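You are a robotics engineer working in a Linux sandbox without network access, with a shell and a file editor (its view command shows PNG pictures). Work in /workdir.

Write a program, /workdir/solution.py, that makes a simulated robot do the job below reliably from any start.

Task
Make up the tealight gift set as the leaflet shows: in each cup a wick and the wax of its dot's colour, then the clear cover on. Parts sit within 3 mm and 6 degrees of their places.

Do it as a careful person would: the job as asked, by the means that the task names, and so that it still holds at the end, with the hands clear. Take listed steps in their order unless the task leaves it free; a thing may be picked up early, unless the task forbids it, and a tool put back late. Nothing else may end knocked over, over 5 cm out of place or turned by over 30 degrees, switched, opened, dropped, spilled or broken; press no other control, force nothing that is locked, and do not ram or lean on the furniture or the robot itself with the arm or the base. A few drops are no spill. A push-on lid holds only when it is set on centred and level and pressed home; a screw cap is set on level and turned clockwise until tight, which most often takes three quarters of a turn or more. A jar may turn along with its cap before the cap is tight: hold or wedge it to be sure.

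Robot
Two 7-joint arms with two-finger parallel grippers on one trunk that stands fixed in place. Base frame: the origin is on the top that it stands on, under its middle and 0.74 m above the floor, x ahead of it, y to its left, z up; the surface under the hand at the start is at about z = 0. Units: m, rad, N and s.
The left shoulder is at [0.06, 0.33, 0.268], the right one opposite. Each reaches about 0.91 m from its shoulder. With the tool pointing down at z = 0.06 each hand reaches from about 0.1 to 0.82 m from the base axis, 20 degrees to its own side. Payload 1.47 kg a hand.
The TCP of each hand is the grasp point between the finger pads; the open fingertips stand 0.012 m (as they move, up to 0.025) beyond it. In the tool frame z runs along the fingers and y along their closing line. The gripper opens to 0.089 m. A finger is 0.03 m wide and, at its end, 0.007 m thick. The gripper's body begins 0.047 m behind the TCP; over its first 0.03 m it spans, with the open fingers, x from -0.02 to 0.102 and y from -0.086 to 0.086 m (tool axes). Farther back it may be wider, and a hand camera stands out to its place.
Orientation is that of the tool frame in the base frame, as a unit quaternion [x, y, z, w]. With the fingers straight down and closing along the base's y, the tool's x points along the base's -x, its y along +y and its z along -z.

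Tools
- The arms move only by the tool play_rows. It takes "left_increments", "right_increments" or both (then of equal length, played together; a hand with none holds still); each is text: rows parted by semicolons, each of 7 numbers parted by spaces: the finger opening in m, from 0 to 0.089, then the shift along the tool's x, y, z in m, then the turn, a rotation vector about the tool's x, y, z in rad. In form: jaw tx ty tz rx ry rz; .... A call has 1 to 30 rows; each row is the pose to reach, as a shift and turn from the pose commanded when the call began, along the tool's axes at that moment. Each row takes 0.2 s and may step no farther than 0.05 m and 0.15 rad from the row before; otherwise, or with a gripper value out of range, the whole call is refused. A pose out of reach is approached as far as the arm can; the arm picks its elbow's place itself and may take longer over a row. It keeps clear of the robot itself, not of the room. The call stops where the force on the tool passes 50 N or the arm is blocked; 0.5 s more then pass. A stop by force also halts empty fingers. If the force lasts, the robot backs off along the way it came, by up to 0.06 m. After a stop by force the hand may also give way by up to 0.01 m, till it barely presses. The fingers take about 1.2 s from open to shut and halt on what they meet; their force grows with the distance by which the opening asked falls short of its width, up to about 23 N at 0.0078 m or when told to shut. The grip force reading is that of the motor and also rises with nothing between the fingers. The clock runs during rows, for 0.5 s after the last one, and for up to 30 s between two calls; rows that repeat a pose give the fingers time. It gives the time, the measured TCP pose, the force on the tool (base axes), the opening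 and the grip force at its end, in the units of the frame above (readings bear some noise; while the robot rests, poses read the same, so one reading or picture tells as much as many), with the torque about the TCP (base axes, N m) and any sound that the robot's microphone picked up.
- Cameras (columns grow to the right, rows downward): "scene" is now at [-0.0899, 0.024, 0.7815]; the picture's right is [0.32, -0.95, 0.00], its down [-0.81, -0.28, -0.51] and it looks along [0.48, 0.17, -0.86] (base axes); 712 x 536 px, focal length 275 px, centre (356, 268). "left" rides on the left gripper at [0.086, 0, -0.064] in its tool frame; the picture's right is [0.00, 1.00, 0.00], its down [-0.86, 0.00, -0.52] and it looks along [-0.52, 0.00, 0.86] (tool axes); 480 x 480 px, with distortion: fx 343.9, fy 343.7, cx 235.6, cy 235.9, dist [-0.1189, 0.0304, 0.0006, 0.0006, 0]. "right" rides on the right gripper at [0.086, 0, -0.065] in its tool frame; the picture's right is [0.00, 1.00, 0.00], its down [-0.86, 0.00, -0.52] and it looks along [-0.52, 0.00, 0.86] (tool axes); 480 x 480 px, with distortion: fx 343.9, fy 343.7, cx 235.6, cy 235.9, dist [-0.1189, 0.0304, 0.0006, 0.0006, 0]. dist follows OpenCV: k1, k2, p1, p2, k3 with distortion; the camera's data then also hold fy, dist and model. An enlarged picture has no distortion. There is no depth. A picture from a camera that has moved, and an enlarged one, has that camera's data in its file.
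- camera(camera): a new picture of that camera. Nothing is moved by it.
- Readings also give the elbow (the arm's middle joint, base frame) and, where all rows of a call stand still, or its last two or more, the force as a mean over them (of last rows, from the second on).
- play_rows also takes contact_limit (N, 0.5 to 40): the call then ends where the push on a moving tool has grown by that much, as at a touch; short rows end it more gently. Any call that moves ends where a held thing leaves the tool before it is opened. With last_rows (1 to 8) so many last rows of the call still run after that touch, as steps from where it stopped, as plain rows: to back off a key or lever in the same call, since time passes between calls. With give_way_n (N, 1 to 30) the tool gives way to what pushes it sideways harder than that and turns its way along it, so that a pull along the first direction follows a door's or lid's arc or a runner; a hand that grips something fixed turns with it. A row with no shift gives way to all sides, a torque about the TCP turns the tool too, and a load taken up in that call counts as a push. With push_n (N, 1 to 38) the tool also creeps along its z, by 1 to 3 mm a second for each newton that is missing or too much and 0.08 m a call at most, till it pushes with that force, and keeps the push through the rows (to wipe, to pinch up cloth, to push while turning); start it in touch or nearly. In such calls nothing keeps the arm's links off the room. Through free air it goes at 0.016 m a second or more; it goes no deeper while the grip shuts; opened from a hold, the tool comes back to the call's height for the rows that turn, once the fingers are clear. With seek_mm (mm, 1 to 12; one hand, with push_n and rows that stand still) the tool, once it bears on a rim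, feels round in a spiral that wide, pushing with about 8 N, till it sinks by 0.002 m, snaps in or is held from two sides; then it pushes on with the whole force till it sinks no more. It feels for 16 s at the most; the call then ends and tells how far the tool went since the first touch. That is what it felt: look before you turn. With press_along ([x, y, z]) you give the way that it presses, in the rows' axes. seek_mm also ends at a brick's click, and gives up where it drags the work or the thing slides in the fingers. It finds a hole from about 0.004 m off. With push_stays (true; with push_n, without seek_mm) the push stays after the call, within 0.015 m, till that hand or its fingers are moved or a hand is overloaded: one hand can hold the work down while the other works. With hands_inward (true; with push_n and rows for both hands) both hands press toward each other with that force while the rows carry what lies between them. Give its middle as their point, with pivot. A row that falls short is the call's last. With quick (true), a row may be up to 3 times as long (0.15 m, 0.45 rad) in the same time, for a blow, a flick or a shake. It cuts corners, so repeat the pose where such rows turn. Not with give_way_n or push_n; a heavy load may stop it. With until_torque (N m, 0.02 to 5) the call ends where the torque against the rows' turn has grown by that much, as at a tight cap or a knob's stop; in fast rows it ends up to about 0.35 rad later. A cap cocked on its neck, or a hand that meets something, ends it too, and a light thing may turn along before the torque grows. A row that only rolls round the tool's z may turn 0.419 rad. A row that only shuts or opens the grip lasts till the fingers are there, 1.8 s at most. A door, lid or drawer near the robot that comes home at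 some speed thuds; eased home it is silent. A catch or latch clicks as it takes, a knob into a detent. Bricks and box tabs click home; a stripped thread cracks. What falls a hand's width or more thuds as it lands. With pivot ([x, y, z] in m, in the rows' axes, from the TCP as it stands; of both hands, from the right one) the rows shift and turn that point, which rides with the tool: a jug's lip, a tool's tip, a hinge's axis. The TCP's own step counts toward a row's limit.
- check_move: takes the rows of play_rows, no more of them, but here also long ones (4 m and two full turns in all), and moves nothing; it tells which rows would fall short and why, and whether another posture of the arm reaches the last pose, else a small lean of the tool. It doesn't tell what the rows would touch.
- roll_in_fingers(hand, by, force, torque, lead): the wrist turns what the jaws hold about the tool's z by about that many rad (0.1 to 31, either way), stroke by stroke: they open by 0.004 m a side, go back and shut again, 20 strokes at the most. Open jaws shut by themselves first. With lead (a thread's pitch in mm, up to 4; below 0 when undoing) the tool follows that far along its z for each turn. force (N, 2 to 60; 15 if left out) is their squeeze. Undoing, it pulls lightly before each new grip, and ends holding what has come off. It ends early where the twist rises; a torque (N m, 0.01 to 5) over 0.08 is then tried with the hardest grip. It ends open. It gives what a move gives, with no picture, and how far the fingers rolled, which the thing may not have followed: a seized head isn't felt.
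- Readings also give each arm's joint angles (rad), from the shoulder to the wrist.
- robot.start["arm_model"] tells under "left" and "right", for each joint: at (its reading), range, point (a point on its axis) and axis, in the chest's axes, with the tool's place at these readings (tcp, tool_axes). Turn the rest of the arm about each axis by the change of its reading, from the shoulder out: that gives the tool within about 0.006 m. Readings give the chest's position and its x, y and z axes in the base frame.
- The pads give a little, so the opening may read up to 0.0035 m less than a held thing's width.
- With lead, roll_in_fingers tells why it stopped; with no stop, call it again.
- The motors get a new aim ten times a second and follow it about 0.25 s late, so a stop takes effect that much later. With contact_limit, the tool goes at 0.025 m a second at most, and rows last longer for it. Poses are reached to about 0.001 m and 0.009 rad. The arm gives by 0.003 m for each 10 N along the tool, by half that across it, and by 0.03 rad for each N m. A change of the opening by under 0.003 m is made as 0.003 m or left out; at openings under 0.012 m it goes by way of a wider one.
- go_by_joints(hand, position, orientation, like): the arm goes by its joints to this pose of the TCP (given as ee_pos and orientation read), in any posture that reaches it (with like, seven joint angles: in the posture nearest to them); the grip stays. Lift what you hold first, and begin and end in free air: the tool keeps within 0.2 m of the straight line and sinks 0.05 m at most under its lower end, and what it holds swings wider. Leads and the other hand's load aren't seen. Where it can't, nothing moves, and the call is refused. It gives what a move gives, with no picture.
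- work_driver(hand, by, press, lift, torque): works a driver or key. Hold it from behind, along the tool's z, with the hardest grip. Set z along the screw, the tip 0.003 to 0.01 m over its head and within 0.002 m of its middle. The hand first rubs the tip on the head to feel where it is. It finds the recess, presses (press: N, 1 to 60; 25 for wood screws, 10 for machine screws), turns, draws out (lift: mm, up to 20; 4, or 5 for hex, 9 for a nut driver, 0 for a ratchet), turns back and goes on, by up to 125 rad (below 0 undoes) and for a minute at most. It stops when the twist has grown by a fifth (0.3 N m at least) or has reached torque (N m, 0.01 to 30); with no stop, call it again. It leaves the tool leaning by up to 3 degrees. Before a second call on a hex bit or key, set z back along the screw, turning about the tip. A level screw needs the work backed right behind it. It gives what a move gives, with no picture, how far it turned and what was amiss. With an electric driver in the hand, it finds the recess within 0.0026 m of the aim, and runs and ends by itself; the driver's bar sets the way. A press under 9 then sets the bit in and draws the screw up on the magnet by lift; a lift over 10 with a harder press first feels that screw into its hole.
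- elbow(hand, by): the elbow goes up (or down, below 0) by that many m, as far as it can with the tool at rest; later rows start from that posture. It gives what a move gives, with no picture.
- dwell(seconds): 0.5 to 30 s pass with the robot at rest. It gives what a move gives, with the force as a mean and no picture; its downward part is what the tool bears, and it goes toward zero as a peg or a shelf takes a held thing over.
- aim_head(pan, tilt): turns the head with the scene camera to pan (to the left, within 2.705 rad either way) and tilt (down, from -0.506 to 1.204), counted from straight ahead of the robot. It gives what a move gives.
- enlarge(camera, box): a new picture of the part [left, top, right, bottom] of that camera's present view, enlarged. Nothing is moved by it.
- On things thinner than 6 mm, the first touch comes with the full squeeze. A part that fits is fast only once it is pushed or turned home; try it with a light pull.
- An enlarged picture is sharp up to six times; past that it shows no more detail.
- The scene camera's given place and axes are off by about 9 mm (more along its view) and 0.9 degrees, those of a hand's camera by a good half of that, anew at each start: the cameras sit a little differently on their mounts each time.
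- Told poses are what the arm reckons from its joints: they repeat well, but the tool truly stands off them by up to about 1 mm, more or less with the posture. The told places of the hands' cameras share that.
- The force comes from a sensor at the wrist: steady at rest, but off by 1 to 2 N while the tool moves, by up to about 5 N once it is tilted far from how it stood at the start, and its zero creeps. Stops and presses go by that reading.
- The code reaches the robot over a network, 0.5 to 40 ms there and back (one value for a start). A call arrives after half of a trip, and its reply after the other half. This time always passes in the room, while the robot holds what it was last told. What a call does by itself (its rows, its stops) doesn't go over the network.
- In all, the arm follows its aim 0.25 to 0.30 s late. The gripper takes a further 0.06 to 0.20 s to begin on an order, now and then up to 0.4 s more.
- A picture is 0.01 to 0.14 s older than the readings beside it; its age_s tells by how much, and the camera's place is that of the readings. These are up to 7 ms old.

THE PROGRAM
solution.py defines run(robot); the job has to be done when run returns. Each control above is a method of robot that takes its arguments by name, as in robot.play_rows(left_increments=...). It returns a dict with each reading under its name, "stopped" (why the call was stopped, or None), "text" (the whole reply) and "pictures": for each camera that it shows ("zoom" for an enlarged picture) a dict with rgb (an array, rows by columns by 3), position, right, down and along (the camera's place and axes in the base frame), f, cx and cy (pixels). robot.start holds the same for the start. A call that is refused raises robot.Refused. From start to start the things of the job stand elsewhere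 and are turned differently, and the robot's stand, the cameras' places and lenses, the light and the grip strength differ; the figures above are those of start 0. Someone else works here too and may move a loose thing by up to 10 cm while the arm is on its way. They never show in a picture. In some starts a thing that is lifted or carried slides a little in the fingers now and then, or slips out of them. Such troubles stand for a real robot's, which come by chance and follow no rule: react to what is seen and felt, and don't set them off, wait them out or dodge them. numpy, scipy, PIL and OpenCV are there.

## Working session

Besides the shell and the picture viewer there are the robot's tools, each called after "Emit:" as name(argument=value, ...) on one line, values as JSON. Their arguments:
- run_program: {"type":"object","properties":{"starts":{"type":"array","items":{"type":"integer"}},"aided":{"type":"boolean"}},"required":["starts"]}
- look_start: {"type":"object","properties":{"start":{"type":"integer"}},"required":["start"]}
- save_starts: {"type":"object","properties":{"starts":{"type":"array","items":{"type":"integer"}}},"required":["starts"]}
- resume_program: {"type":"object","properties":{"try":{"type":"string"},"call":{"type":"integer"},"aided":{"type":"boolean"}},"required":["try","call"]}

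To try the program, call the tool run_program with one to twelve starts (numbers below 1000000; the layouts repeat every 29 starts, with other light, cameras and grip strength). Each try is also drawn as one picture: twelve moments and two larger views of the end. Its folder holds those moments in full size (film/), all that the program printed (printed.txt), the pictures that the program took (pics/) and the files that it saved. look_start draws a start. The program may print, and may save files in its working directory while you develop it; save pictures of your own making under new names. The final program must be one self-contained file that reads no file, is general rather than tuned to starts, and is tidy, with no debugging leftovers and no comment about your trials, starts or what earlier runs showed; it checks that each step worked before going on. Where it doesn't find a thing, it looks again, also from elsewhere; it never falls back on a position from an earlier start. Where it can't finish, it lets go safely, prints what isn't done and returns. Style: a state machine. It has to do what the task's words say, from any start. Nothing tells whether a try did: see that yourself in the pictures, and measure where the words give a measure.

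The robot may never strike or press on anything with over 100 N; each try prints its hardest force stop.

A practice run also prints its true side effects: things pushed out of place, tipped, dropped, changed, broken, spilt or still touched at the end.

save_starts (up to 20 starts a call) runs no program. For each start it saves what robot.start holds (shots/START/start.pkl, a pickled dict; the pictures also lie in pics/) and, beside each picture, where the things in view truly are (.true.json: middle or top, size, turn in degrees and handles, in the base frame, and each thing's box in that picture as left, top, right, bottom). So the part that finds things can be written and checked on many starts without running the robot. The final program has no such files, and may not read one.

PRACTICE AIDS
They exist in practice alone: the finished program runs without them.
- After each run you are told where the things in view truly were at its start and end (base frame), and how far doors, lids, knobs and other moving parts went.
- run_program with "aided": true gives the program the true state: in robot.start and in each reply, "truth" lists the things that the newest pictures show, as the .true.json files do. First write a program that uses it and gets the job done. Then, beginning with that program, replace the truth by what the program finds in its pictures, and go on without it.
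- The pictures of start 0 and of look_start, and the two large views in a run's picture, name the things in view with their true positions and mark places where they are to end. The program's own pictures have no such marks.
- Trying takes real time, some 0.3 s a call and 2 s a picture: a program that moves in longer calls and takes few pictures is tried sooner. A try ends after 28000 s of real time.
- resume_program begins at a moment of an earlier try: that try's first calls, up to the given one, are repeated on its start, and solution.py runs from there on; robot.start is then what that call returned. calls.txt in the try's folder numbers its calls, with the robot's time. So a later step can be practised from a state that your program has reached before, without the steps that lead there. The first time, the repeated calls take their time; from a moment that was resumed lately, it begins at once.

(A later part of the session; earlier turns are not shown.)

```bash
cd /workdir && cat src/f_wicks.py src/g_room.py src/k_arm.py
```

```text
# ---------------------------------------------------------------- finding wicks

def pale_detail(view, width):
    """What is paler than its surroundings and narrower than `width`, about 1 for a wick."""
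    return cv2.morphologyEx(view.paleness, cv2.MORPH_TOPHAT, round_kernel(width * view.table_scale)) * view.open


def wick_guesses(views, area, count, taken):
    """Standing, leaning or lying poses along which the views agree on a pale line; taken(points) rules places out."""
    step = 0.002
    cells = table_cells(area, step)
    free = ~taken(np.dstack([cells, np.full(cells.shape[:2], 0.015)]))
    lines = [cv2.GaussianBlur(np.tanh(np.maximum(pale_detail(view, 0.007) - 0.3, 0) * 2), (0, 0), 0.0007 * view.table_scale)
             for view in views]
    blots = [np.tanh(np.maximum(pale_detail(view, 0.02) - 0.7, 0)) for view in views]
    levels = np.arange(0.003, 0.045, 0.004)
    layers = [np.pad(np.sqrt(mosaic(views, lines, cells, z, free) + 0.01), 20) for z in levels]
    axes = np.concatenate([[np.eye(3)] * 2, tilted([0.7, 0.9, 1.15, 1.4], 32), tilted([1.73] * 2, 32)])
    heights = foot_height("wick", axes[:, 2, 2])
    heights[[1, *range(-32, 0)]] += BOARD_TOP
    best, which = np.zeros(free.shape), np.zeros(free.shape, int)
    for n, (axis, height) in enumerate(zip(axes[:, :, 2], heights)):
        score = 0
        for x, y, z in np.outer([0.008, 0.014, 0.02, 0.026, 0.032], axis) + UP * height:
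            layer = layers[np.abs(levels - z).argmin()]
            score = score + layer[20 + round(x / step):, 20 + round(y / step):][:len(best), :best.shape[1]] / 5
        if n < 2:
            score += 0.3 * mosaic(views, blots, cells, height + 0.001, free)
        which[score > best] = n
        best = np.maximum(best, score)
    guesses = []
    for _ in range(count):
        i, j = np.unravel_index((best * free).argmax(), best.shape)
        guesses.append(Part("wick", np.r_[cells[i, j], heights[which[i, j]]], axes[which[i, j]]))
        best[np.linalg.norm(cells - cells[i, j], axis=2) < 0.014] = 0
    return guesses


def wick_contrast(view, feet, axes, gap):
    """How wick-like poses look in a view, summed over the stem and the disc, and the weight of what is seen."""
    along = np.array([0.006, 0.011, 0.016, 0.021, 0.026, 0.031, 0.036, 0.042, 0.047, -0.009])
    points = feet[:, None] + along[:, None] * axes[:, None, :, 2]
    pixels, across = normals(view, points, axes[:, None, :, 2])
    scale = view.scale(feet[0])
    across *= (STEM_RADIUS + max(gap, 0.0012)) * scale
    change = sample(view.tones, pixels) - sample(view.tones, np.array([pixels + across, pixels - across]))
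    pale, shaded = (change @ PALENESS).min(0), (change @ [-3, -3, -3]).min(0)
    ridge = np.tanh(np.maximum(np.maximum(pale, shaded), -0.2) / 0.9)
    spread = np.linalg.norm(pixels[:, 6] - pixels[:, 0], axis=1) / scale / 0.03
    seen = view.shows(pixels) * np.clip(2 * spread - 0.3, 0.05, 1)[:, None]
    stem = (ridge * seen)[:, :7].sum(1) - (np.maximum(ridge, 0) * seen)[:, 7:].sum(1)

    rim, tangents = (v @ axes.transpose(0, 2, 1) for v in circle(UP * DISC_HEIGHT / 2, SIZES["wick"][0], 12))
    pixels, across = normals(view, feet[:, None] + rim, tangents)
    across *= gap * scale
    change = np.linalg.norm((sample(view.tones, pixels + across) - sample(view.tones, pixels - across)) * EDGE_GAIN, axis=2)
    shown = view.shows(pixels) * 0.4
    return stem + (np.tanh(change / 0.3) * shown).sum(1), seen[:, :7].sum(1) + shown.sum(1)


def fit_wick(views, guess):
    """The pose of a wick near a guess; a sure find scores over 0.6."""
    views = facing_views(views, guess.middle[:2])
    if not views:
        return guess

    def score(feet, axes, gap):
        contrast, seen = np.sum([wick_contrast(view, feet, axes, gap) for view in views], 0)
        return contrast / (np.maximum(seen, 18) + 1) - 40 * afloat("wick", feet, axes)

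    rounds = [(0.0018, 0.003, 0.15), (0.0016, 0.002, 0.1), (0.0012, 0.001, 0.05), (0.0008, 0.0006, 0.03), (0.0007, 0.0004, 0.02)]
    slanted = tilted([0.5, 0.7, 0.9, 1.1, 1.3, 1.5, 1.73], 32)
    starts = [resting("wick", guess.foot[:2], 0.009, 0.0015, np.eye(3)[None], 0),
              (guess.foot + np.outer(np.arange(-6, 6) * 0.002, guess.up), np.tile(guess.axes, (12, 1, 1))),
              *(resting("wick", (guess.foot + share * (guess.top - guess.foot))[:2], 0.003, 0.003, slanted, share)
                for share in (0, 0.6))]
    return max((climb("wick", score, feet, axes, rounds, 0.5) for feet, axes in starts), key=lambda part: part.score)


# ---------------------------------------------------------------- the cover and the things round the work

ROOM = np.array([[0.0, -0.44], [0.76, 1.0]])
BASKET, BASKET_RIM, BASKET_LOAD = (0.15, 0.115), 0.085, 0.15
LEAFLET, LEAFLET_TOP = (0.21, 0.0965), 0.265
OTHER_TOP = 0.045


def outside(*excess):
    """Distance from a solid, given by how far points lie beyond each of its bounds; negative inside."""
    return np.sqrt(sum(np.maximum(e, 0) ** 2 for e in excess)) + np.minimum(np.maximum.reduce(excess), 0)


def slab(pose, half_x, half_y, top):
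    """The distance function of a block that stands on the table."""
    def distance(points):
        u, v, z = np.moveaxis(local(pose, points), -1, 0)
        return outside(np.abs(u) - half_x, np.abs(v) - half_y, z - top)
    return distance


def heap(pose, half_x, half_y, wall, slope, top):
    """The distance function of a block whose top rises from its walls with a slope."""
    def distance(points):
        u, v, z = np.moveaxis(local(pose, points), -1, 0)
        u, v = np.abs(u) - half_x, np.abs(v) - half_y
        roof = (z - wall + slope * (np.maximum(u, v) if wall else v)) / np.hypot(1, slope)
        return np.maximum(outside(u, v, z - top), roof)
    return distance


def best_matches(image, cells, weights, reach, count):
    """Poses (x, y, yaw) where the pattern weights(u, v) best matches a map, for a pattern like after half a turn."""
    step = cells[1, 0, 0] - cells[0, 0, 0]
    offsets = table_cells(np.outer([-1, 1], [1, 1]) * (reach // step) * step + [[0], [1e-6]], step)
    yaws = np.arange(0, np.pi, step / reach)
    scores = np.array([cv2.filter2D(np.float32(image), -1, np.float32(weights(*np.moveaxis(
        offsets @ rot("z", yaw)[:2, :2], -1, 0))), borderType=cv2.BORDER_CONSTANT) for yaw in yaws])
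    best, poses = scores.max(0), []
    for _ in range(count):
        i, j = np.unravel_index(best.argmax(), best.shape)
        poses.append(np.r_[cells[i, j], yaws[scores[:, i, j].argmax()]])
        best[np.linalg.norm(cells - cells[i, j], axis=2) < reach / 3] = -np.inf
    return poses


def leaflet_weights(u, v):
    gap = outside(np.abs(u) - LEAFLET[0], np.abs(v) - LEAFLET[1])
    return -np.sign(gap) * (np.abs(gap) < 0.02)


def rim_weights(u, v):
    gap = outside(np.abs(u) - BASKET[0] + 0.025, np.abs(v) - BASKET[1] + 0.025) - 0.0235
    return np.exp(-(gap / 0.004) ** 2) - 0.4 * np.exp(-(gap / 0.01) ** 2)


def polish(score, pose, reach, steps=2):
    """Searches ever finer grids for the flat pose with the best score; returns both."""
    for _ in range(5):
        shifts = np.linspace(-reach, reach, 2 * steps + 1)
        poses = pose + grid(shifts, shifts, np.linspace(-3, 3, 5) * min(reach, 0.01))
        reach, steps = reach / 2, 2
        scores = score(poses)
        pose = poses[scores.argmax()]
    return scores.max(), pose


def all_placed(poses, points):
    return points @ rot("z", poses[:, 2]).transpose(0, 2, 1) + (poses * [1, 1, 0])[:, None]


def step_across(views, images, poses, inner, outer):
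    """For each pose, the mean fall of the images from inner points to outer ones, up to 1."""
    total, count = np.zeros((2, len(poses)))
    for view, image in zip(views, images):
        if not view.shows(view.project(placed(poses[0], inner))).any():
            continue
        a, b = (view.project(all_placed(poses, points)) for points in (inner, outer))
        seen = view.shows(a) & view.shows(b)
        total += (np.tanh(sample(image, a) - sample(image, b)) * seen).sum(1)
        count += seen.sum(1)
    return total / (count + len(inner) / 2)


def loop(half_x, half_y, z, grow, corner=0.0):
    """Points along a rectangle that is grown outward, without its corners."""
    x, y = np.linspace(corner - half_x, half_x - corner, 14), np.linspace(corner - half_y, half_y - corner, 10)
    return np.vstack([grid(x, [-half_y - grow, half_y + grow], [z]), grid([-half_x - grow, half_x + grow], y, [z])])


def fit_cover(views, pose, shift):
    """The cover near a flat pose, standing on a board, the table or the holder; a sure find scores over 0.6."""
    radius, height = SIZES["cover"]
    images = [view.warmth / -0.12 for view in views]
    fits = []
    for level in (0, BOARD_TOP, POCKET_FLOOR):
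        def points(grow):
            label = grid(np.array([-1, 1]) * (LABEL_HALF_LENGTH - grow), np.linspace(-0.02, 0.02, 10), [level + height])
            return np.vstack([loop(COVER_HALF_LENGTH, radius, level + height, grow, 0.004)[[*range(10), *range(18, 48)]], label])

        inner, outer = points(-0.0025), points(0.0025)
        score, found = polish(lambda poses: step_across(views, images, poses, inner, outer), pose, shift)
        fits.append(Part("cover", np.r_[found[:2], level], rot("z", found[2]), score))
    return max(fits, key=lambda part: part.score)


def cover_guesses(views, area, count):
    """Flat poses where the views show a warm label between two hazy halves."""
    def weights(u, v):
        body = outside(np.abs(u) - COVER_HALF_LENGTH, np.abs(v) - SIZES["cover"][0])
        label = (body < 0) & (np.abs(u) < LABEL_HALF_LENGTH)
        around = (body > 0.008) & (body < 0.02)
        halves = (body < 0) & ~label
        return 0.6 * label / label.sum() + 0.4 * around / around.sum() - halves / halves.sum()

    cells = table_cells(area, 0.004)
    wood = wood_tones(views)
    images = [np.where(np.abs(view.tint) < 0.15, np.clip(view.warmth - wood[0] - wood[1], -0.2, 0), -0.1) for view in views]
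    return best_matches(mosaic(views, images, cells, 0.052), cells, weights, 0.13, count)


def wood_tones(views):
    cells = table_cells(WORK_AREA, 0.01)
    return np.median(np.concatenate([flat[seen] for flat, seen in (flatten(v, v.tones, cells, 0) for v in views)]), 0)


def find_boards(views, wood):
    """The cork boards, as (pose, half length, half width)."""
    cells = table_cells(WORK_AREA)
    images = [np.sign(cv2.blur(view.warmth, (5, 5)) - wood[0] - wood[1] - 0.2) for view in views]
    cork = np.uint8(mosaic(views, images, cells, BOARD_TOP) > 0)
    count, labels = cv2.connectedComponents(cv2.morphologyEx(cork, cv2.MORPH_OPEN, round_kernel(0.016 / MAP_STEP)))
    boards = []
    for patch in (cells[labels == i] for i in range(1, count)):
        if len(patch) * MAP_STEP ** 2 > 0.004:
            middle, size, angle = cv2.minAreaRect(np.float32(patch * 1000))
            boards.append((np.r_[np.array(middle) / 1000, np.radians(angle)], *(np.array(size) / 2000 + MAP_STEP / 2)))
    return boards


def distance_to(part, points):
    radius, height = SIZES[part.kind]
    u, v, z = np.moveaxis((points - part.foot) @ part.axes, -1, 0)
    if part.kind == "cover":
        return outside(np.abs(u) - COVER_HALF_LENGTH, np.abs(v) - radius, np.abs(z - height / 2) - height / 2)
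    across = np.hypot(u, v)
    if part.kind == "wick":
        return np.minimum(outside(across - radius, np.abs(z - DISC_HEIGHT / 2) - DISC_HEIGHT / 2),
                          outside(across - STEM_RADIUS, np.abs(z - height / 2) - height / 2))
    return outside(across - radius, np.abs(z - height / 2) - height / 2)


def find_obstacles(views, wood, known):
    """Distance functions of the leaflet, the basket and whatever else hides the table but isn't known."""
    cells = table_cells(ROOM, 0.005)
    pale = [np.tanh((wood[0] + wood[1] - 0.09 - cv2.blur(view.warmth, (3, 3))) / 0.05) for view in views]
    grey = [np.where(view.hues < 0, image, 0) for view, image in zip(views, pale)]
    found = []

    def unexplained(images, z):
        points = np.dstack([cells, np.full(cells.shape[:2], 0.012)])
        free = np.min([distance(points) for distance in [known, *found]], 0) > 0.012
        return np.where(free, mosaic(views, images, cells, z), -1)

    def leaflet_score(poses):
        return step_across(views, grey, poses, loop(*LEAFLET, 0, -0.004), loop(*LEAFLET, 0, 0.004))

    def rim_score(poses):
        rim = loop(*BASKET, BASKET_RIM, -0.0015, 0.03)
        return sum(step_across(views, bright, poses, rim, loop(*BASKET, BASKET_RIM, grow, 0.03)) for grow in (-0.006, 0.003)) / 2

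    guess = best_matches(unexplained(grey, 0), cells, leaflet_weights, 0.26, 1)[0]
    score, pose = polish(leaflet_score, guess, 0.012, 3)
    if score > 0.2:
        found.append(heap(pose, *np.add(LEAFLET, 0.007), 0, LEAFLET_TOP / LEAFLET[1], LEAFLET_TOP + 0.01))
    bright = [view.paleness for view in views]
    ridges = [cv2.blur(np.tanh(pale_detail(view, 0.011)), (5, 5)) * (image > 0) for view, image in zip(views, grey)]
    guesses = best_matches(np.maximum(unexplained(ridges, BASKET_RIM), 0), cells, rim_weights, 0.2, 3)
    score, pose = max((polish(rim_score, guess, 0.006, 3) for guess in guesses), key=lambda fit: fit[0])
    if score > 0.2:
        found.append(heap(pose, *np.add(BASKET, 0.001), BASKET_RIM + 0.002, 1.3, BASKET_LOAD))
    rest = cv2.morphologyEx(np.uint8(unexplained(pale, 0.01) > 0.6), cv2.MORPH_OPEN, round_kernel(11))
    gaps = np.float32(ndimage.distance_transform_edt(1 - rest) * 0.005) if rest.any() else np.ones(rest.shape, np.float32)

    def others(points):
        index = np.clip((points[..., :2] - ROOM[0]) / 0.005, 0, np.array(gaps.shape) - 1)
        return outside(sample(gaps, index[..., ::-1]) - 0.005, points[..., 2] - OTHER_TOP)

    return found + [others]


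# ---------------------------------------------------------------- the arm

DOWN = np.diag([-1.0, 1.0, -1.0])
WIDE_OPEN = 0.089


def pointing(yaw, lean=0.0):
    """Tool axes: straight down, leant about the closing line (camera side down if positive), turned."""
    return rot("z", yaw) @ rot("y", lean) @ DOWN


def fingertip(opening):
    """How far the fingertips stand beyond the TCP."""
    return np.interp(opening, [0, 0.02, 0.036, 0.045, 0.06, 0.089], [0.0241, 0.0251, 0.0245, 0.0234, 0.0208, 0.012])


class Kinematics:
    """Closed-form model of a 7-joint arm with a ball shoulder, from the robot's own description."""

    def __init__(self, start, hand):
        model = start["arm_model"][hand]
        chest = np.array(start["chest axes"]).T
        points = np.array(model["point"] + [model["tcp"]]) @ chest.T + start["chest position"]
        axes = np.array(model["axis"]) @ chest.T
        for i, angle in enumerate(model["at"]):
            back = turn(-angle * unit(axes[i]))
            points[i + 1:] = (points[i + 1:] - points[i]) @ back.T + points[i]
            axes[i + 1:] = axes[i + 1:] @ back.T
        self.shoulder = points[1]
        self.upper, self.fore, self.hand = np.diff(points[[1, 3, 5, 7]], axis=0) * [1, 0, 1]
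        self.signs = np.sign(axes[:, 1] + axes[:, 2])
        self.limits = np.array(model["range"])

    def forward(self, joints):
        """TCP places, tool axes, elbows and wrists for rows of joint angles."""
        t = np.atleast_2d(joints) * self.signs
        upper = rot("z", t[:, 0]) @ rot("y", t[:, 1]) @ rot("z", t[:, 2])
        fore = upper @ rot("y", t[:, 3])
        hand = fore @ rot("z", t[:, 4]) @ rot("y", t[:, 5])
        elbow = self.shoulder + upper @ self.upper
        wrist = elbow + fore @ self.fore
        return wrist + hand @ self.hand, hand @ rot("z", t[:, 6] + np.pi), elbow, wrist

    def postures(self, place, axes):
        """Rows of joint angles that reach a pose, over the range of the last joint."""
        t7 = np.tile(np.linspace(-3, 3, 121), 2)
        hand = axes @ rot("z", -t7 - np.pi)
        reach = np.einsum("nji,nj->ni", hand, self.shoulder - place + hand @ self.hand)
        a, b = np.linalg.norm(self.upper), np.linalg.norm(self.fore)
        with np.errstate(invalid="ignore"):
            t4 = np.arccos(((reach ** 2).sum(1) - a * a - b * b) / (2 * a * b))
            t4 += np.arctan2(self.upper[0], self.upper[2]) - np.arctan2(self.fore[0], self.fore[2])
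            back = -(rot("y", -np.nan_to_num(t4)) @ self.upper + self.fore)
            t6 = np.repeat([1, -1], 121) * np.arccos(back[:, 2] / np.hypot(reach[:, 0], reach[:, 2]))
        t6 = wrap(t6 - np.arctan2(reach[:, 0], reach[:, 2]))
        real = np.isfinite(t4 + t6)
        if not real.any():
            return np.zeros((0, 7))
        t4, t6, t7, hand, reach, back = (v[real] for v in (t4, t6, t7, hand, reach, back))
        mid = np.einsum("nij,nj->ni", rot("y", t6), reach)
        t5 = wrap(np.arctan2(back[:, 1], back[:, 0]) - np.arctan2(mid[:, 1], mid[:, 0]))
        upper = hand @ rot("y", -t6) @ rot("z", -t5) @ rot("y", -t4)
        t1, t2 = np.arctan2(upper[:, 1, 2], upper[:, 0, 2]), np.arccos(np.clip(upper[:, 2, 2], -1, 1))
        t3 = np.arctan2(upper[:, 2, 1], -upper[:, 2, 0])
        q = np.vstack([np.c_[t1, t2, t3, t4, t5, t6, t7],
                       np.c_[wrap(t1 + np.pi), -t2, wrap(t3 + np.pi), t4, t5, t6, t7]]) * self.signs
        return q[((q > self.limits[:, 0] + 0.02) & (q < self.limits[:, 1] - 0.02)).all(1)]

    def strain(self, q):
        """How awkward postures are: twisted, or close to a joint's limit."""
        room = np.minimum(q - self.limits[:, 0], self.limits[:, 1] - q)
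        return q[:, 2] ** 2 + 0.5 * q[:, 4] ** 2 + 0.2 * q[:, 0] ** 2 + (0.03 / room).sum(1)

    def best(self, place, axes):
        """The easiest posture for a pose and its strain; (None, inf) if there is none."""
        q = self.postures(place, axes)
        if not len(q):
            return None, np.inf
        strain = self.strain(q)
        return q[strain.argmin()], strain.min()


class Arm:
    """One arm's readings and elementary moves; `offset` is how far its fingers stand off the told TCP."""

    def __init__(self, robot, hand):
        self.robot, self.hand, self.model = robot, hand, Kinematics(robot.start, hand)
        self.offset = np.zeros(3)
        self.read(robot.start)
        self.jaw = min(self.width, WIDE_OPEN)

    def read(self, reply):
        """Takes in a reply's readings; True if the move ran to its end."""
        self.axes = Rotation.from_quat(reply[f"{self.hand}_orientation"]).as_matrix()
        self.place = reply[f"{self.hand}_ee_pos"] + self.axes @ self.offset
        self.joints, self.width = np.array(reply[f"{self.hand}_joint angles"]), reply[f"{self.hand}_grip_width"]
        return not reply.get("stopped")

    def play(self, rows, **options):
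        text = ";".join(" ".join(f"{v:.6f}" for v in (self.jaw, *row)) for row in rows)
        return self.read(self.robot.play_rows(**{f"{self.hand}_increments": text}, **options))

    def glide(self, place, axes=None, step=0.025, **options):
        """Goes to a pose in a straight line."""
        shift = (place - self.place) @ self.axes
        twist = np.zeros(3) if axes is None else Rotation.from_matrix(self.axes.T @ axes).as_rotvec()
        count = int(min(max(np.linalg.norm(shift) / step, np.linalg.norm(twist) / 0.1), 28)) + 1
        return self.play(np.outer(np.r_[1:count + 1, count] / count, np.r_[shift, twist]), **options)

    def shift(self, by, **options):
        return self.glide(self.place + by, **options)

    def grip(self, opening):
        self.jaw = opening
        self.play(np.zeros((1, 6)))
        return self.play(np.zeros((2, 6)))

    def swing(self, joints, pose=None):
        """Goes to a posture by the joints."""
        place, axes = pose or [v[0] for v in self.model.forward(joints)[:2]]
        return self.read(self.robot.go_by_joints(
            hand=self.hand, position=(place - axes @ self.offset).tolist(), like=np.asarray(joints).tolist(),
            orientation=Rotation.from_matrix(axes).as_quat().tolist()))
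```

```bash
cd /workdir && cat src/l_plan.py
```

```text
# ---------------------------------------------------------------- the scene and its clearance

ROBOT_COLUMNS = ((0.06, 0.33, 0.07), (-0.02, 0.0, 0.08), (0.06, -0.33, 0.09))


def hand_spheres(opening):
    """Rows (x, y, z, radius) of spheres that enclose the hand, in the tool frame."""
    half, tip = opening / 2, fingertip(opening)
    side = np.vstack([
        grid([-0.0142, 0.0142], [half + 0.001, half + 0.006], [tip - 0.001], [0.0005]),
        grid(np.linspace(-0.0115, 0.0115, 5), [half + 0.0035], tip - np.arange(0.0036, 0.02, 0.005), [0.0036]),
        grid([-0.009, 0, 0.009], [half + 0.0065], tip - np.array([0.0255, 0.033, 0.0405]), [0.0065]),
        np.linspace([0, half + 0.013, tip - 0.05, 0.014], [0, half + 0.031, -0.066, 0.017], 4),
        [[0, half / 2 + 0.04, -0.082, 0.02], [0, 0.02, -0.067, 0.023], [0.075, 0.015, -0.09, 0.032],
         [0, 0.025, -0.11, 0.044], [-0.06, 0.015, -0.13, 0.032]]])
    middle = np.vstack([grid(np.linspace(0.03, 0.085, 4), [0], [-0.066], [0.022]), grid([0], [0], [-0.16, -0.2, -0.24], [0.052])])
    return np.vstack([side, side * [1, -1, 1, 1], middle])


def part_spheres(part):
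    """Spheres that enclose a part."""
    radius, height = SIZES[part.kind]
    along = np.linspace(-0.08, 0.08, 5) if part.kind == "cover" else np.zeros(1)
    return np.c_[part.middle + np.outer(along, part.axes[:, 0]), np.full(len(along), np.hypot(radius, height / 2))]


def hull_points(part):
    """Points whose hull holds a part, with a little to spare."""
    radius, height = SIZES[part.kind]
    if part.kind == "cover":
        points = grid(*(np.array([-1, 1]) * (half + 0.002) for half in (COVER_HALF_LENGTH, radius)), [0, height])
    else:
        points = np.vstack([circle(UP * z, radius + 0.002, 12)[0] for z in (-0.002, height)])
    return points @ part.axes.T + part.foot


def columns(points):
    return np.min([np.hypot(points[..., 0] - x, points[..., 1] - y) - radius for x, y, radius in ROBOT_COLUMNS], 0)


def unexplored(points):
    """What may stand on the table before it has been looked at."""
    return points[..., 2] - 0.17


@dataclass
class Scene:
    """What is known of the table. Seated parts are kept by their step, in the holder's frame."""
    holder: np.ndarray = None
    boards: list = field(default_factory=list)
    obstacles: list = field(default_factory=lambda: [unexplored])
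    loose: list = field(default_factory=list)
    seated: dict = field(default_factory=dict)

    def parts(self):
        return self.loose + [part.out_of(*frame_of(self.holder)) for part in self.seated.values()]

    def empty_pockets(self):
        return [i for i in range(4) if ("cup", i) not in self.seated]

    def to_holder(self, points):
        u, v, z = np.moveaxis(local(self.holder, points), -1, 0)
        return np.min([outside(np.abs(u) - half, np.maximum(low - v, v - high), z - top)
                       for (half, low, high), top in ((BASE_OUTLINE, DOT_TOP), (PLATFORM_OUTLINE, PLATFORM_TOP))], 0)

    def to_ground(self, points):
        return np.min([points[..., 2]] + [slab(*board, BOARD_TOP)(points) for board in self.boards], 0)

    def known(self, without=None):
        """Distance functions of the robot's stand, the holder and the parts."""
        parts = [partial(distance_to, part) for part in self.parts() if part is not without]
        return [columns] + parts + ([] if self.holder is None else [self.to_holder])

    def crowding(self, spheres, places, axes, scale, without=None):
        """For each pose of the tool, a cost that is 1 for each thing touched and soars beyond that."""
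        centres = spheres[:, :3] @ axes.transpose(0, 2, 1) + places[:, None]
        middle = centres.mean(1)
        extent = np.linalg.norm(centres - middle[:, None], axis=2).max(initial=0) + spheres[:, 3].max() + 5 * scale
        cost = np.zeros(len(places))
        for solid in [self.to_ground] + self.obstacles + self.known(without):
            near = solid(middle) < extent
            if near.any():
                gap = (solid(centres[near]) - spheres[:, 3]).min(1)
                cost[near] += np.exp(-np.maximum(gap, 0) / scale) + 2000 * np.maximum(-gap, 0)
        return cost

    def free_spots(self):
        """A few roomy, level places within easy reach, as rows (x, y, z); those on a board come first."""
        cells = table_cells(np.array([[0.24, -0.12], [0.46, 0.62]]))
        low, high = (np.dstack([cells, np.full(cells.shape[:2], z)]) for z in (-1.0, 0.03))
        inside = np.max([np.full(cells.shape[:2], -1.0)] + [-slab(*board, BOARD_TOP)(low) for board in self.boards], 0)
        room = np.min([solid(high) for solid in self.obstacles + self.known()], 0)
        merit = np.minimum(room, 0.1) + 0.02 * (inside > 0) + 0.1 * np.minimum(np.abs(inside), 0.06)
        spots = np.reshape(peaks(merit * (np.abs(inside) > 0.025), cells, 0.05, 0.04, 6), (-1, 2))
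        return np.c_[spots, BOARD_TOP * (self.to_ground(np.c_[spots, np.full(len(spots), 0.005)]) < 0)]


# ---------------------------------------------------------------- planning

PINCH_WIDTH = {"cup": 0.0403, "wick": 0.0023, "cover": 0.053, **dict.fromkeys(WAXES, 0.0357)}
APPROACH, SEAT_SLACK = 0.05, 0.003
MOST_LEAN, MOST_SEAT_LEAN, MOST_COST = 1.2, 0.55, 9.0
RELAY_COST, LYING_WICK = 1.5, 1.73


def approach_opening(kind):
    return PINCH_WIDTH[kind] + 0.012


def release_opening(kind):
    return max(PINCH_WIDTH[kind] + 0.005, 0.012)


def grips(kind):
    """Ways to hold a part, as its poses in the tool frame with their cost as score, cheapest first.

    A grip pinches the part's axis at some depth under its top, at some inset from the fingertips
    and some offset across the pads, with the part leant in the pads' plane.
    """
    depths, insets, offsets, leans = [0.006, 0.003, 0.0095], [0.004], [0, -0.007, 0.007], np.arange(-11, 12) * 0.15
    if kind == "wick":
        depths, insets, offsets = np.arange(0.008, 0.029, 0.004), [0.004, 0.0025], [0, -0.006, 0.006, -0.012, 0.012]
        leans = np.arange(-13, 14) * 0.15
    elif kind == "cover":
        depths, offsets, leans = [0.016], [0], np.arange(-3, 4) * 0.15
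    radius, height = SIZES[kind]
    tip, found = fingertip(PINCH_WIDTH[kind]), []
    for lean, axes in zip(leans, pointing(0, leans).transpose(0, 2, 1)):
        for depth, inset, offset in product(depths, insets, offsets):
            foot = [offset, 0, tip - inset] - axes[:, 2] * (height - depth)
            disc = foot + axes[:, 2] * DISC_HEIGHT + np.outer([-radius, 0, radius], axes[:, 0])
            if kind != "wick" or outside(np.abs(disc[:, 0]) - 0.015, disc[:, 2] - tip).min() > 0.002:
                cost = 0.6 * abs(lean) + 30 * abs(offset) + 25 * abs(depth - depths[0]) + 300 * (insets[0] - inset)
                found.append(Part(kind, foot, axes, cost))
    return sorted(found, key=lambda grip: grip.score)


def spun(part):
    """Feet and axes of the poses that are the same as a part's; in the first its y is level."""
    if part.kind == "cover":
        axes = part.axes @ rot("z", np.array([0, np.pi]))
    else:
        spins = np.linspace(0, 2 * np.pi, 24, endpoint=False)
        axes = rot("z", np.arctan2(part.up[1], part.up[0])) @ rot("y", part.tilt) @ rot("z", spins)
    return np.tile(part.foot, (len(axes), 1)), axes


@dataclass
class Pose:
    """A pose of the tool, a posture that reaches it, and the cost of choosing it."""
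    place: np.ndarray
    axes: np.ndarray
    joints: np.ndarray = None
    cost: float = np.inf


class Planner:
    """Chooses grips, viewpoints and routes. Poses that led to a setback are shunned afterwards."""

    def __init__(self, model, scene):
        self.model, self.scene, self.shunned = model, scene, []

    def forearm_cost(self, joints):
        _, _, elbows, wrists = self.model.forward(joints)
        points = np.linspace(wrists, elbows, 6, axis=1)
        gaps = np.min([solid(points) for solid in self.scene.obstacles], 0).min(1) - 0.06
        return np.exp(-np.maximum(gaps, 0) / 0.015) + 500 * np.maximum(-gaps, 0)

    def easiest(self, places, axes, costs, bound=MOST_COST):
        """The cheapest of some poses once the arm's strain is added; its cost is infinite if none will do."""
        best = Pose(None, None)
        for pose in self.shunned:
            costs = costs + 1.5 * np.exp(-((places - pose.place) ** 2).sum(1) / 0.03 ** 2 - ((axes - pose.axes) ** 2).sum((1, 2)) / 0.3)
        for i in np.argsort(costs):
            if costs[i] >= min(bound, best.cost):
                break
            joints, strain = self.model.best(places[i], axes[i])
            cost = costs[i] + 0.1 * strain
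            if cost < min(bound, best.cost):
                cost += self.forearm_cost(joints)[0]
            if cost < min(bound, best.cost):
                best = Pose(places[i], axes[i], joints, cost)
        return best

    def holding(self, feet, axes, grip, spheres, without=None):
        """Places, axes and costs of the tool poses that hold a part, with this grip, at each of its poses."""
        tools = axes @ grip.axes.T
        places = feet - tools @ grip.foot
        lean = np.arccos(np.clip(-tools[:, 2, 2], -1, 1))
        costs, usable = np.full(len(feet), np.inf), lean < MOST_LEAN
        costs[usable] = 0.7 * lean[usable] ** 2 + self.scene.crowding(spheres, places[usable], tools[usable], 0.004, without)
        return places, tools, costs

    def seating(self, seat, grip, bound=MOST_COST):
        """The tool's pose that sets a held part on its seat."""
        if np.arccos(np.clip(-grip.up[2], -1, 1)) > MOST_SEAT_LEAN:
            return Pose(None, None)
        feet, axes = spun(seat)
        places, tools, costs = self.holding(feet + UP * SEAT_SLACK, axes, grip, hand_spheres(release_opening(grip.kind)))
        facing_off = tools[:, :, 0] @ (placed(self.scene.holder, np.zeros(3)) - seat.foot) * -3
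        return self.easiest(places - UP * SEAT_SLACK, tools, costs + np.maximum(facing_off, 0), bound)

    def setting_down(self, spots, grip, bound=MOST_COST):
        """The tool's pose that leaves a held part on a free spot: so that it stands up, or else lying with room round it."""
        safe = {"wick": 0.42, "cover": 0.0}.get(grip.kind, 0.7)
        lying = {"wick": LYING_WICK, "cover": 0.0}.get(grip.kind, np.pi / 2)
        tilts = np.unique(np.r_[np.linspace(-safe, safe, 7), -lying, lying])
        spot, yaw, tilt = grid(range(len(spots)), np.linspace(0, 2 * np.pi, 12, endpoint=False), tilts).T
        axes = rot("z", yaw) @ rot("y", tilt)
        feet = spots[spot.astype(int)] - axes[:, :, 2] * SIZES[grip.kind][1] / 2
        feet[:, 2] = spots[spot.astype(int), 2] + foot_height(grip.kind, np.cos(tilt)) + 0.001
        places, tools, costs = self.holding(feet, axes, grip, hand_spheres(release_opening(grip.kind)))
        costs += 0.05 * spot + np.where(np.abs(tilt) > safe, 3.0, 0.6 * (tilt / max(safe, 0.1)) ** 2)
        return self.easiest(places - UP * 0.001, tools, costs, bound)

    def picking(self, part, seat):
        """The tool's pose that takes a part such that it can go on to its seat, if need be by way of a free spot."""
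        hand = hand_spheres(approach_opening(part.kind))
        spheres, poses, spots = np.vstack([hand, hand - [0, 0, APPROACH, 0]]), spun(part), self.scene.free_spots()
        best, bound = Pose(None, None), 2 * MOST_COST
        for grip in grips(part.kind):
            left = bound - grip.score
            pose = self.easiest(*self.holding(*poses, grip, spheres, part), min(left, MOST_COST))
            if pose.cost < left:
                left = min(left - pose.cost, MOST_COST)
                onward = self.seating(seat, grip, left).cost
                if not np.isfinite(onward) and left > RELAY_COST and (part.tilt > 0.1 or not np.isfinite(best.cost)):
                    onward = RELAY_COST + self.setting_down(spots, grip, left - RELAY_COST).cost + MOST_COST / 2 * (part.tilt < 0.1)
                if grip.score + pose.cost + onward < bound:
                    best, bound = pose, grip.score + pose.cost + onward
        return best

    def viewpoint(self, point, spheres, now, earlier=(), distance=0.2, yaws=None, leans=(0.0, 0.3)):
        """A pose from which the camera sees a point, and from another side than the earlier views did."""
        yaws = np.linspace(0, 2 * np.pi, 12, endpoint=False) if yaws is None else yaws
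        yaw, lean, back, aside, ahead = grid(yaws, leans, [0, 0.04, 0.09], [0, -0.05, 0.05], [0, 0.04]).T
        axes = pointing(yaw, lean)
        sights = np.einsum("nij,nj->ni", axes, np.outer(distance + back, CAMERA_AXES[:, 2]) + np.c_[ahead, aside, 0 * back])
        places = point - sights - axes @ CAMERA_PLACE
        costs = 6 * back + 4 * np.abs(aside) + 4 * ahead + 0.03 * ((axes - now.axes) ** 2).sum((1, 2))
        costs += 2 * self.scene.crowding(spheres, places, axes, 0.015)
        line = point - unit(sights)[:, None] * np.linspace(0.04, 0.16, 9)[:, None]
        costs += 3 * (np.min([solid(line) for solid in self.scene.obstacles + [columns]], 0).min(1) < 0.008)
        for view in earlier:
            costs += 3 * np.maximum(1 - np.arccos(np.clip(unit(sights) @ unit(point - view.place), -1, 1)) / 0.8, 0) ** 2
        return self.easiest(places, axes, costs)

    def beside(self, pose, shift):
        """A pose shifted, in the posture nearest to its own; the pose itself if that is out of reach."""
        options = self.model.postures(pose.place + shift, pose.axes)
        if not len(options):
            return pose
        return replace(pose, place=pose.place + shift, joints=options[((options - pose.joints) ** 2).sum(1).argmin()])

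    def route(self, start, goal, spheres):
        """The postures to pass through between two poses: straight, or higher up, or over the middle of the table."""
        def cost(route):
            steps = np.vstack([np.linspace(a, b, int(np.abs(b - a).max() / 0.05) + 3) for a, b in zip(route, route[1:])])
            crowding = self.scene.crowding(spheres, *self.model.forward(steps)[:2], 0.012) + self.forearm_cost(steps)
            return np.sum(crowding[1:] * np.abs(np.diff(steps, axis=0)).max(1)) * 10 + crowding.max() + 0.3 * len(route)

        routes = []
        for height in (0, 0.14, 0.19, 0.25, 0.32):
            ends = [self.beside(pose, UP * (height - pose.place[2])).joints if height > pose.place[2] + 0.01 else None
                    for pose in (start, goal)]
            middle = np.array([0.32, np.clip((start.place[1] + goal.place[1]) / 2, -0.1, 0.6), max(height, 0.25)])
            home = np.r_[self.model.best(middle, pointing(np.pi))[0][:6], (start.joints[6] + goal.joints[6]) / 2]
            for way in ([ends[0], ends[1]], [ends[0], home, ends[1]]):
                routes.append([start.joints, *(q for q in way if q is not None), goal.joints])
        route = min(routes, key=cost)
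        legs = [np.linspace(a, b, int(np.abs(b - a)[:6].max()) + 2)[1:] for a, b in zip(route, route[1:])]
        return np.vstack(legs)[:-1]
```

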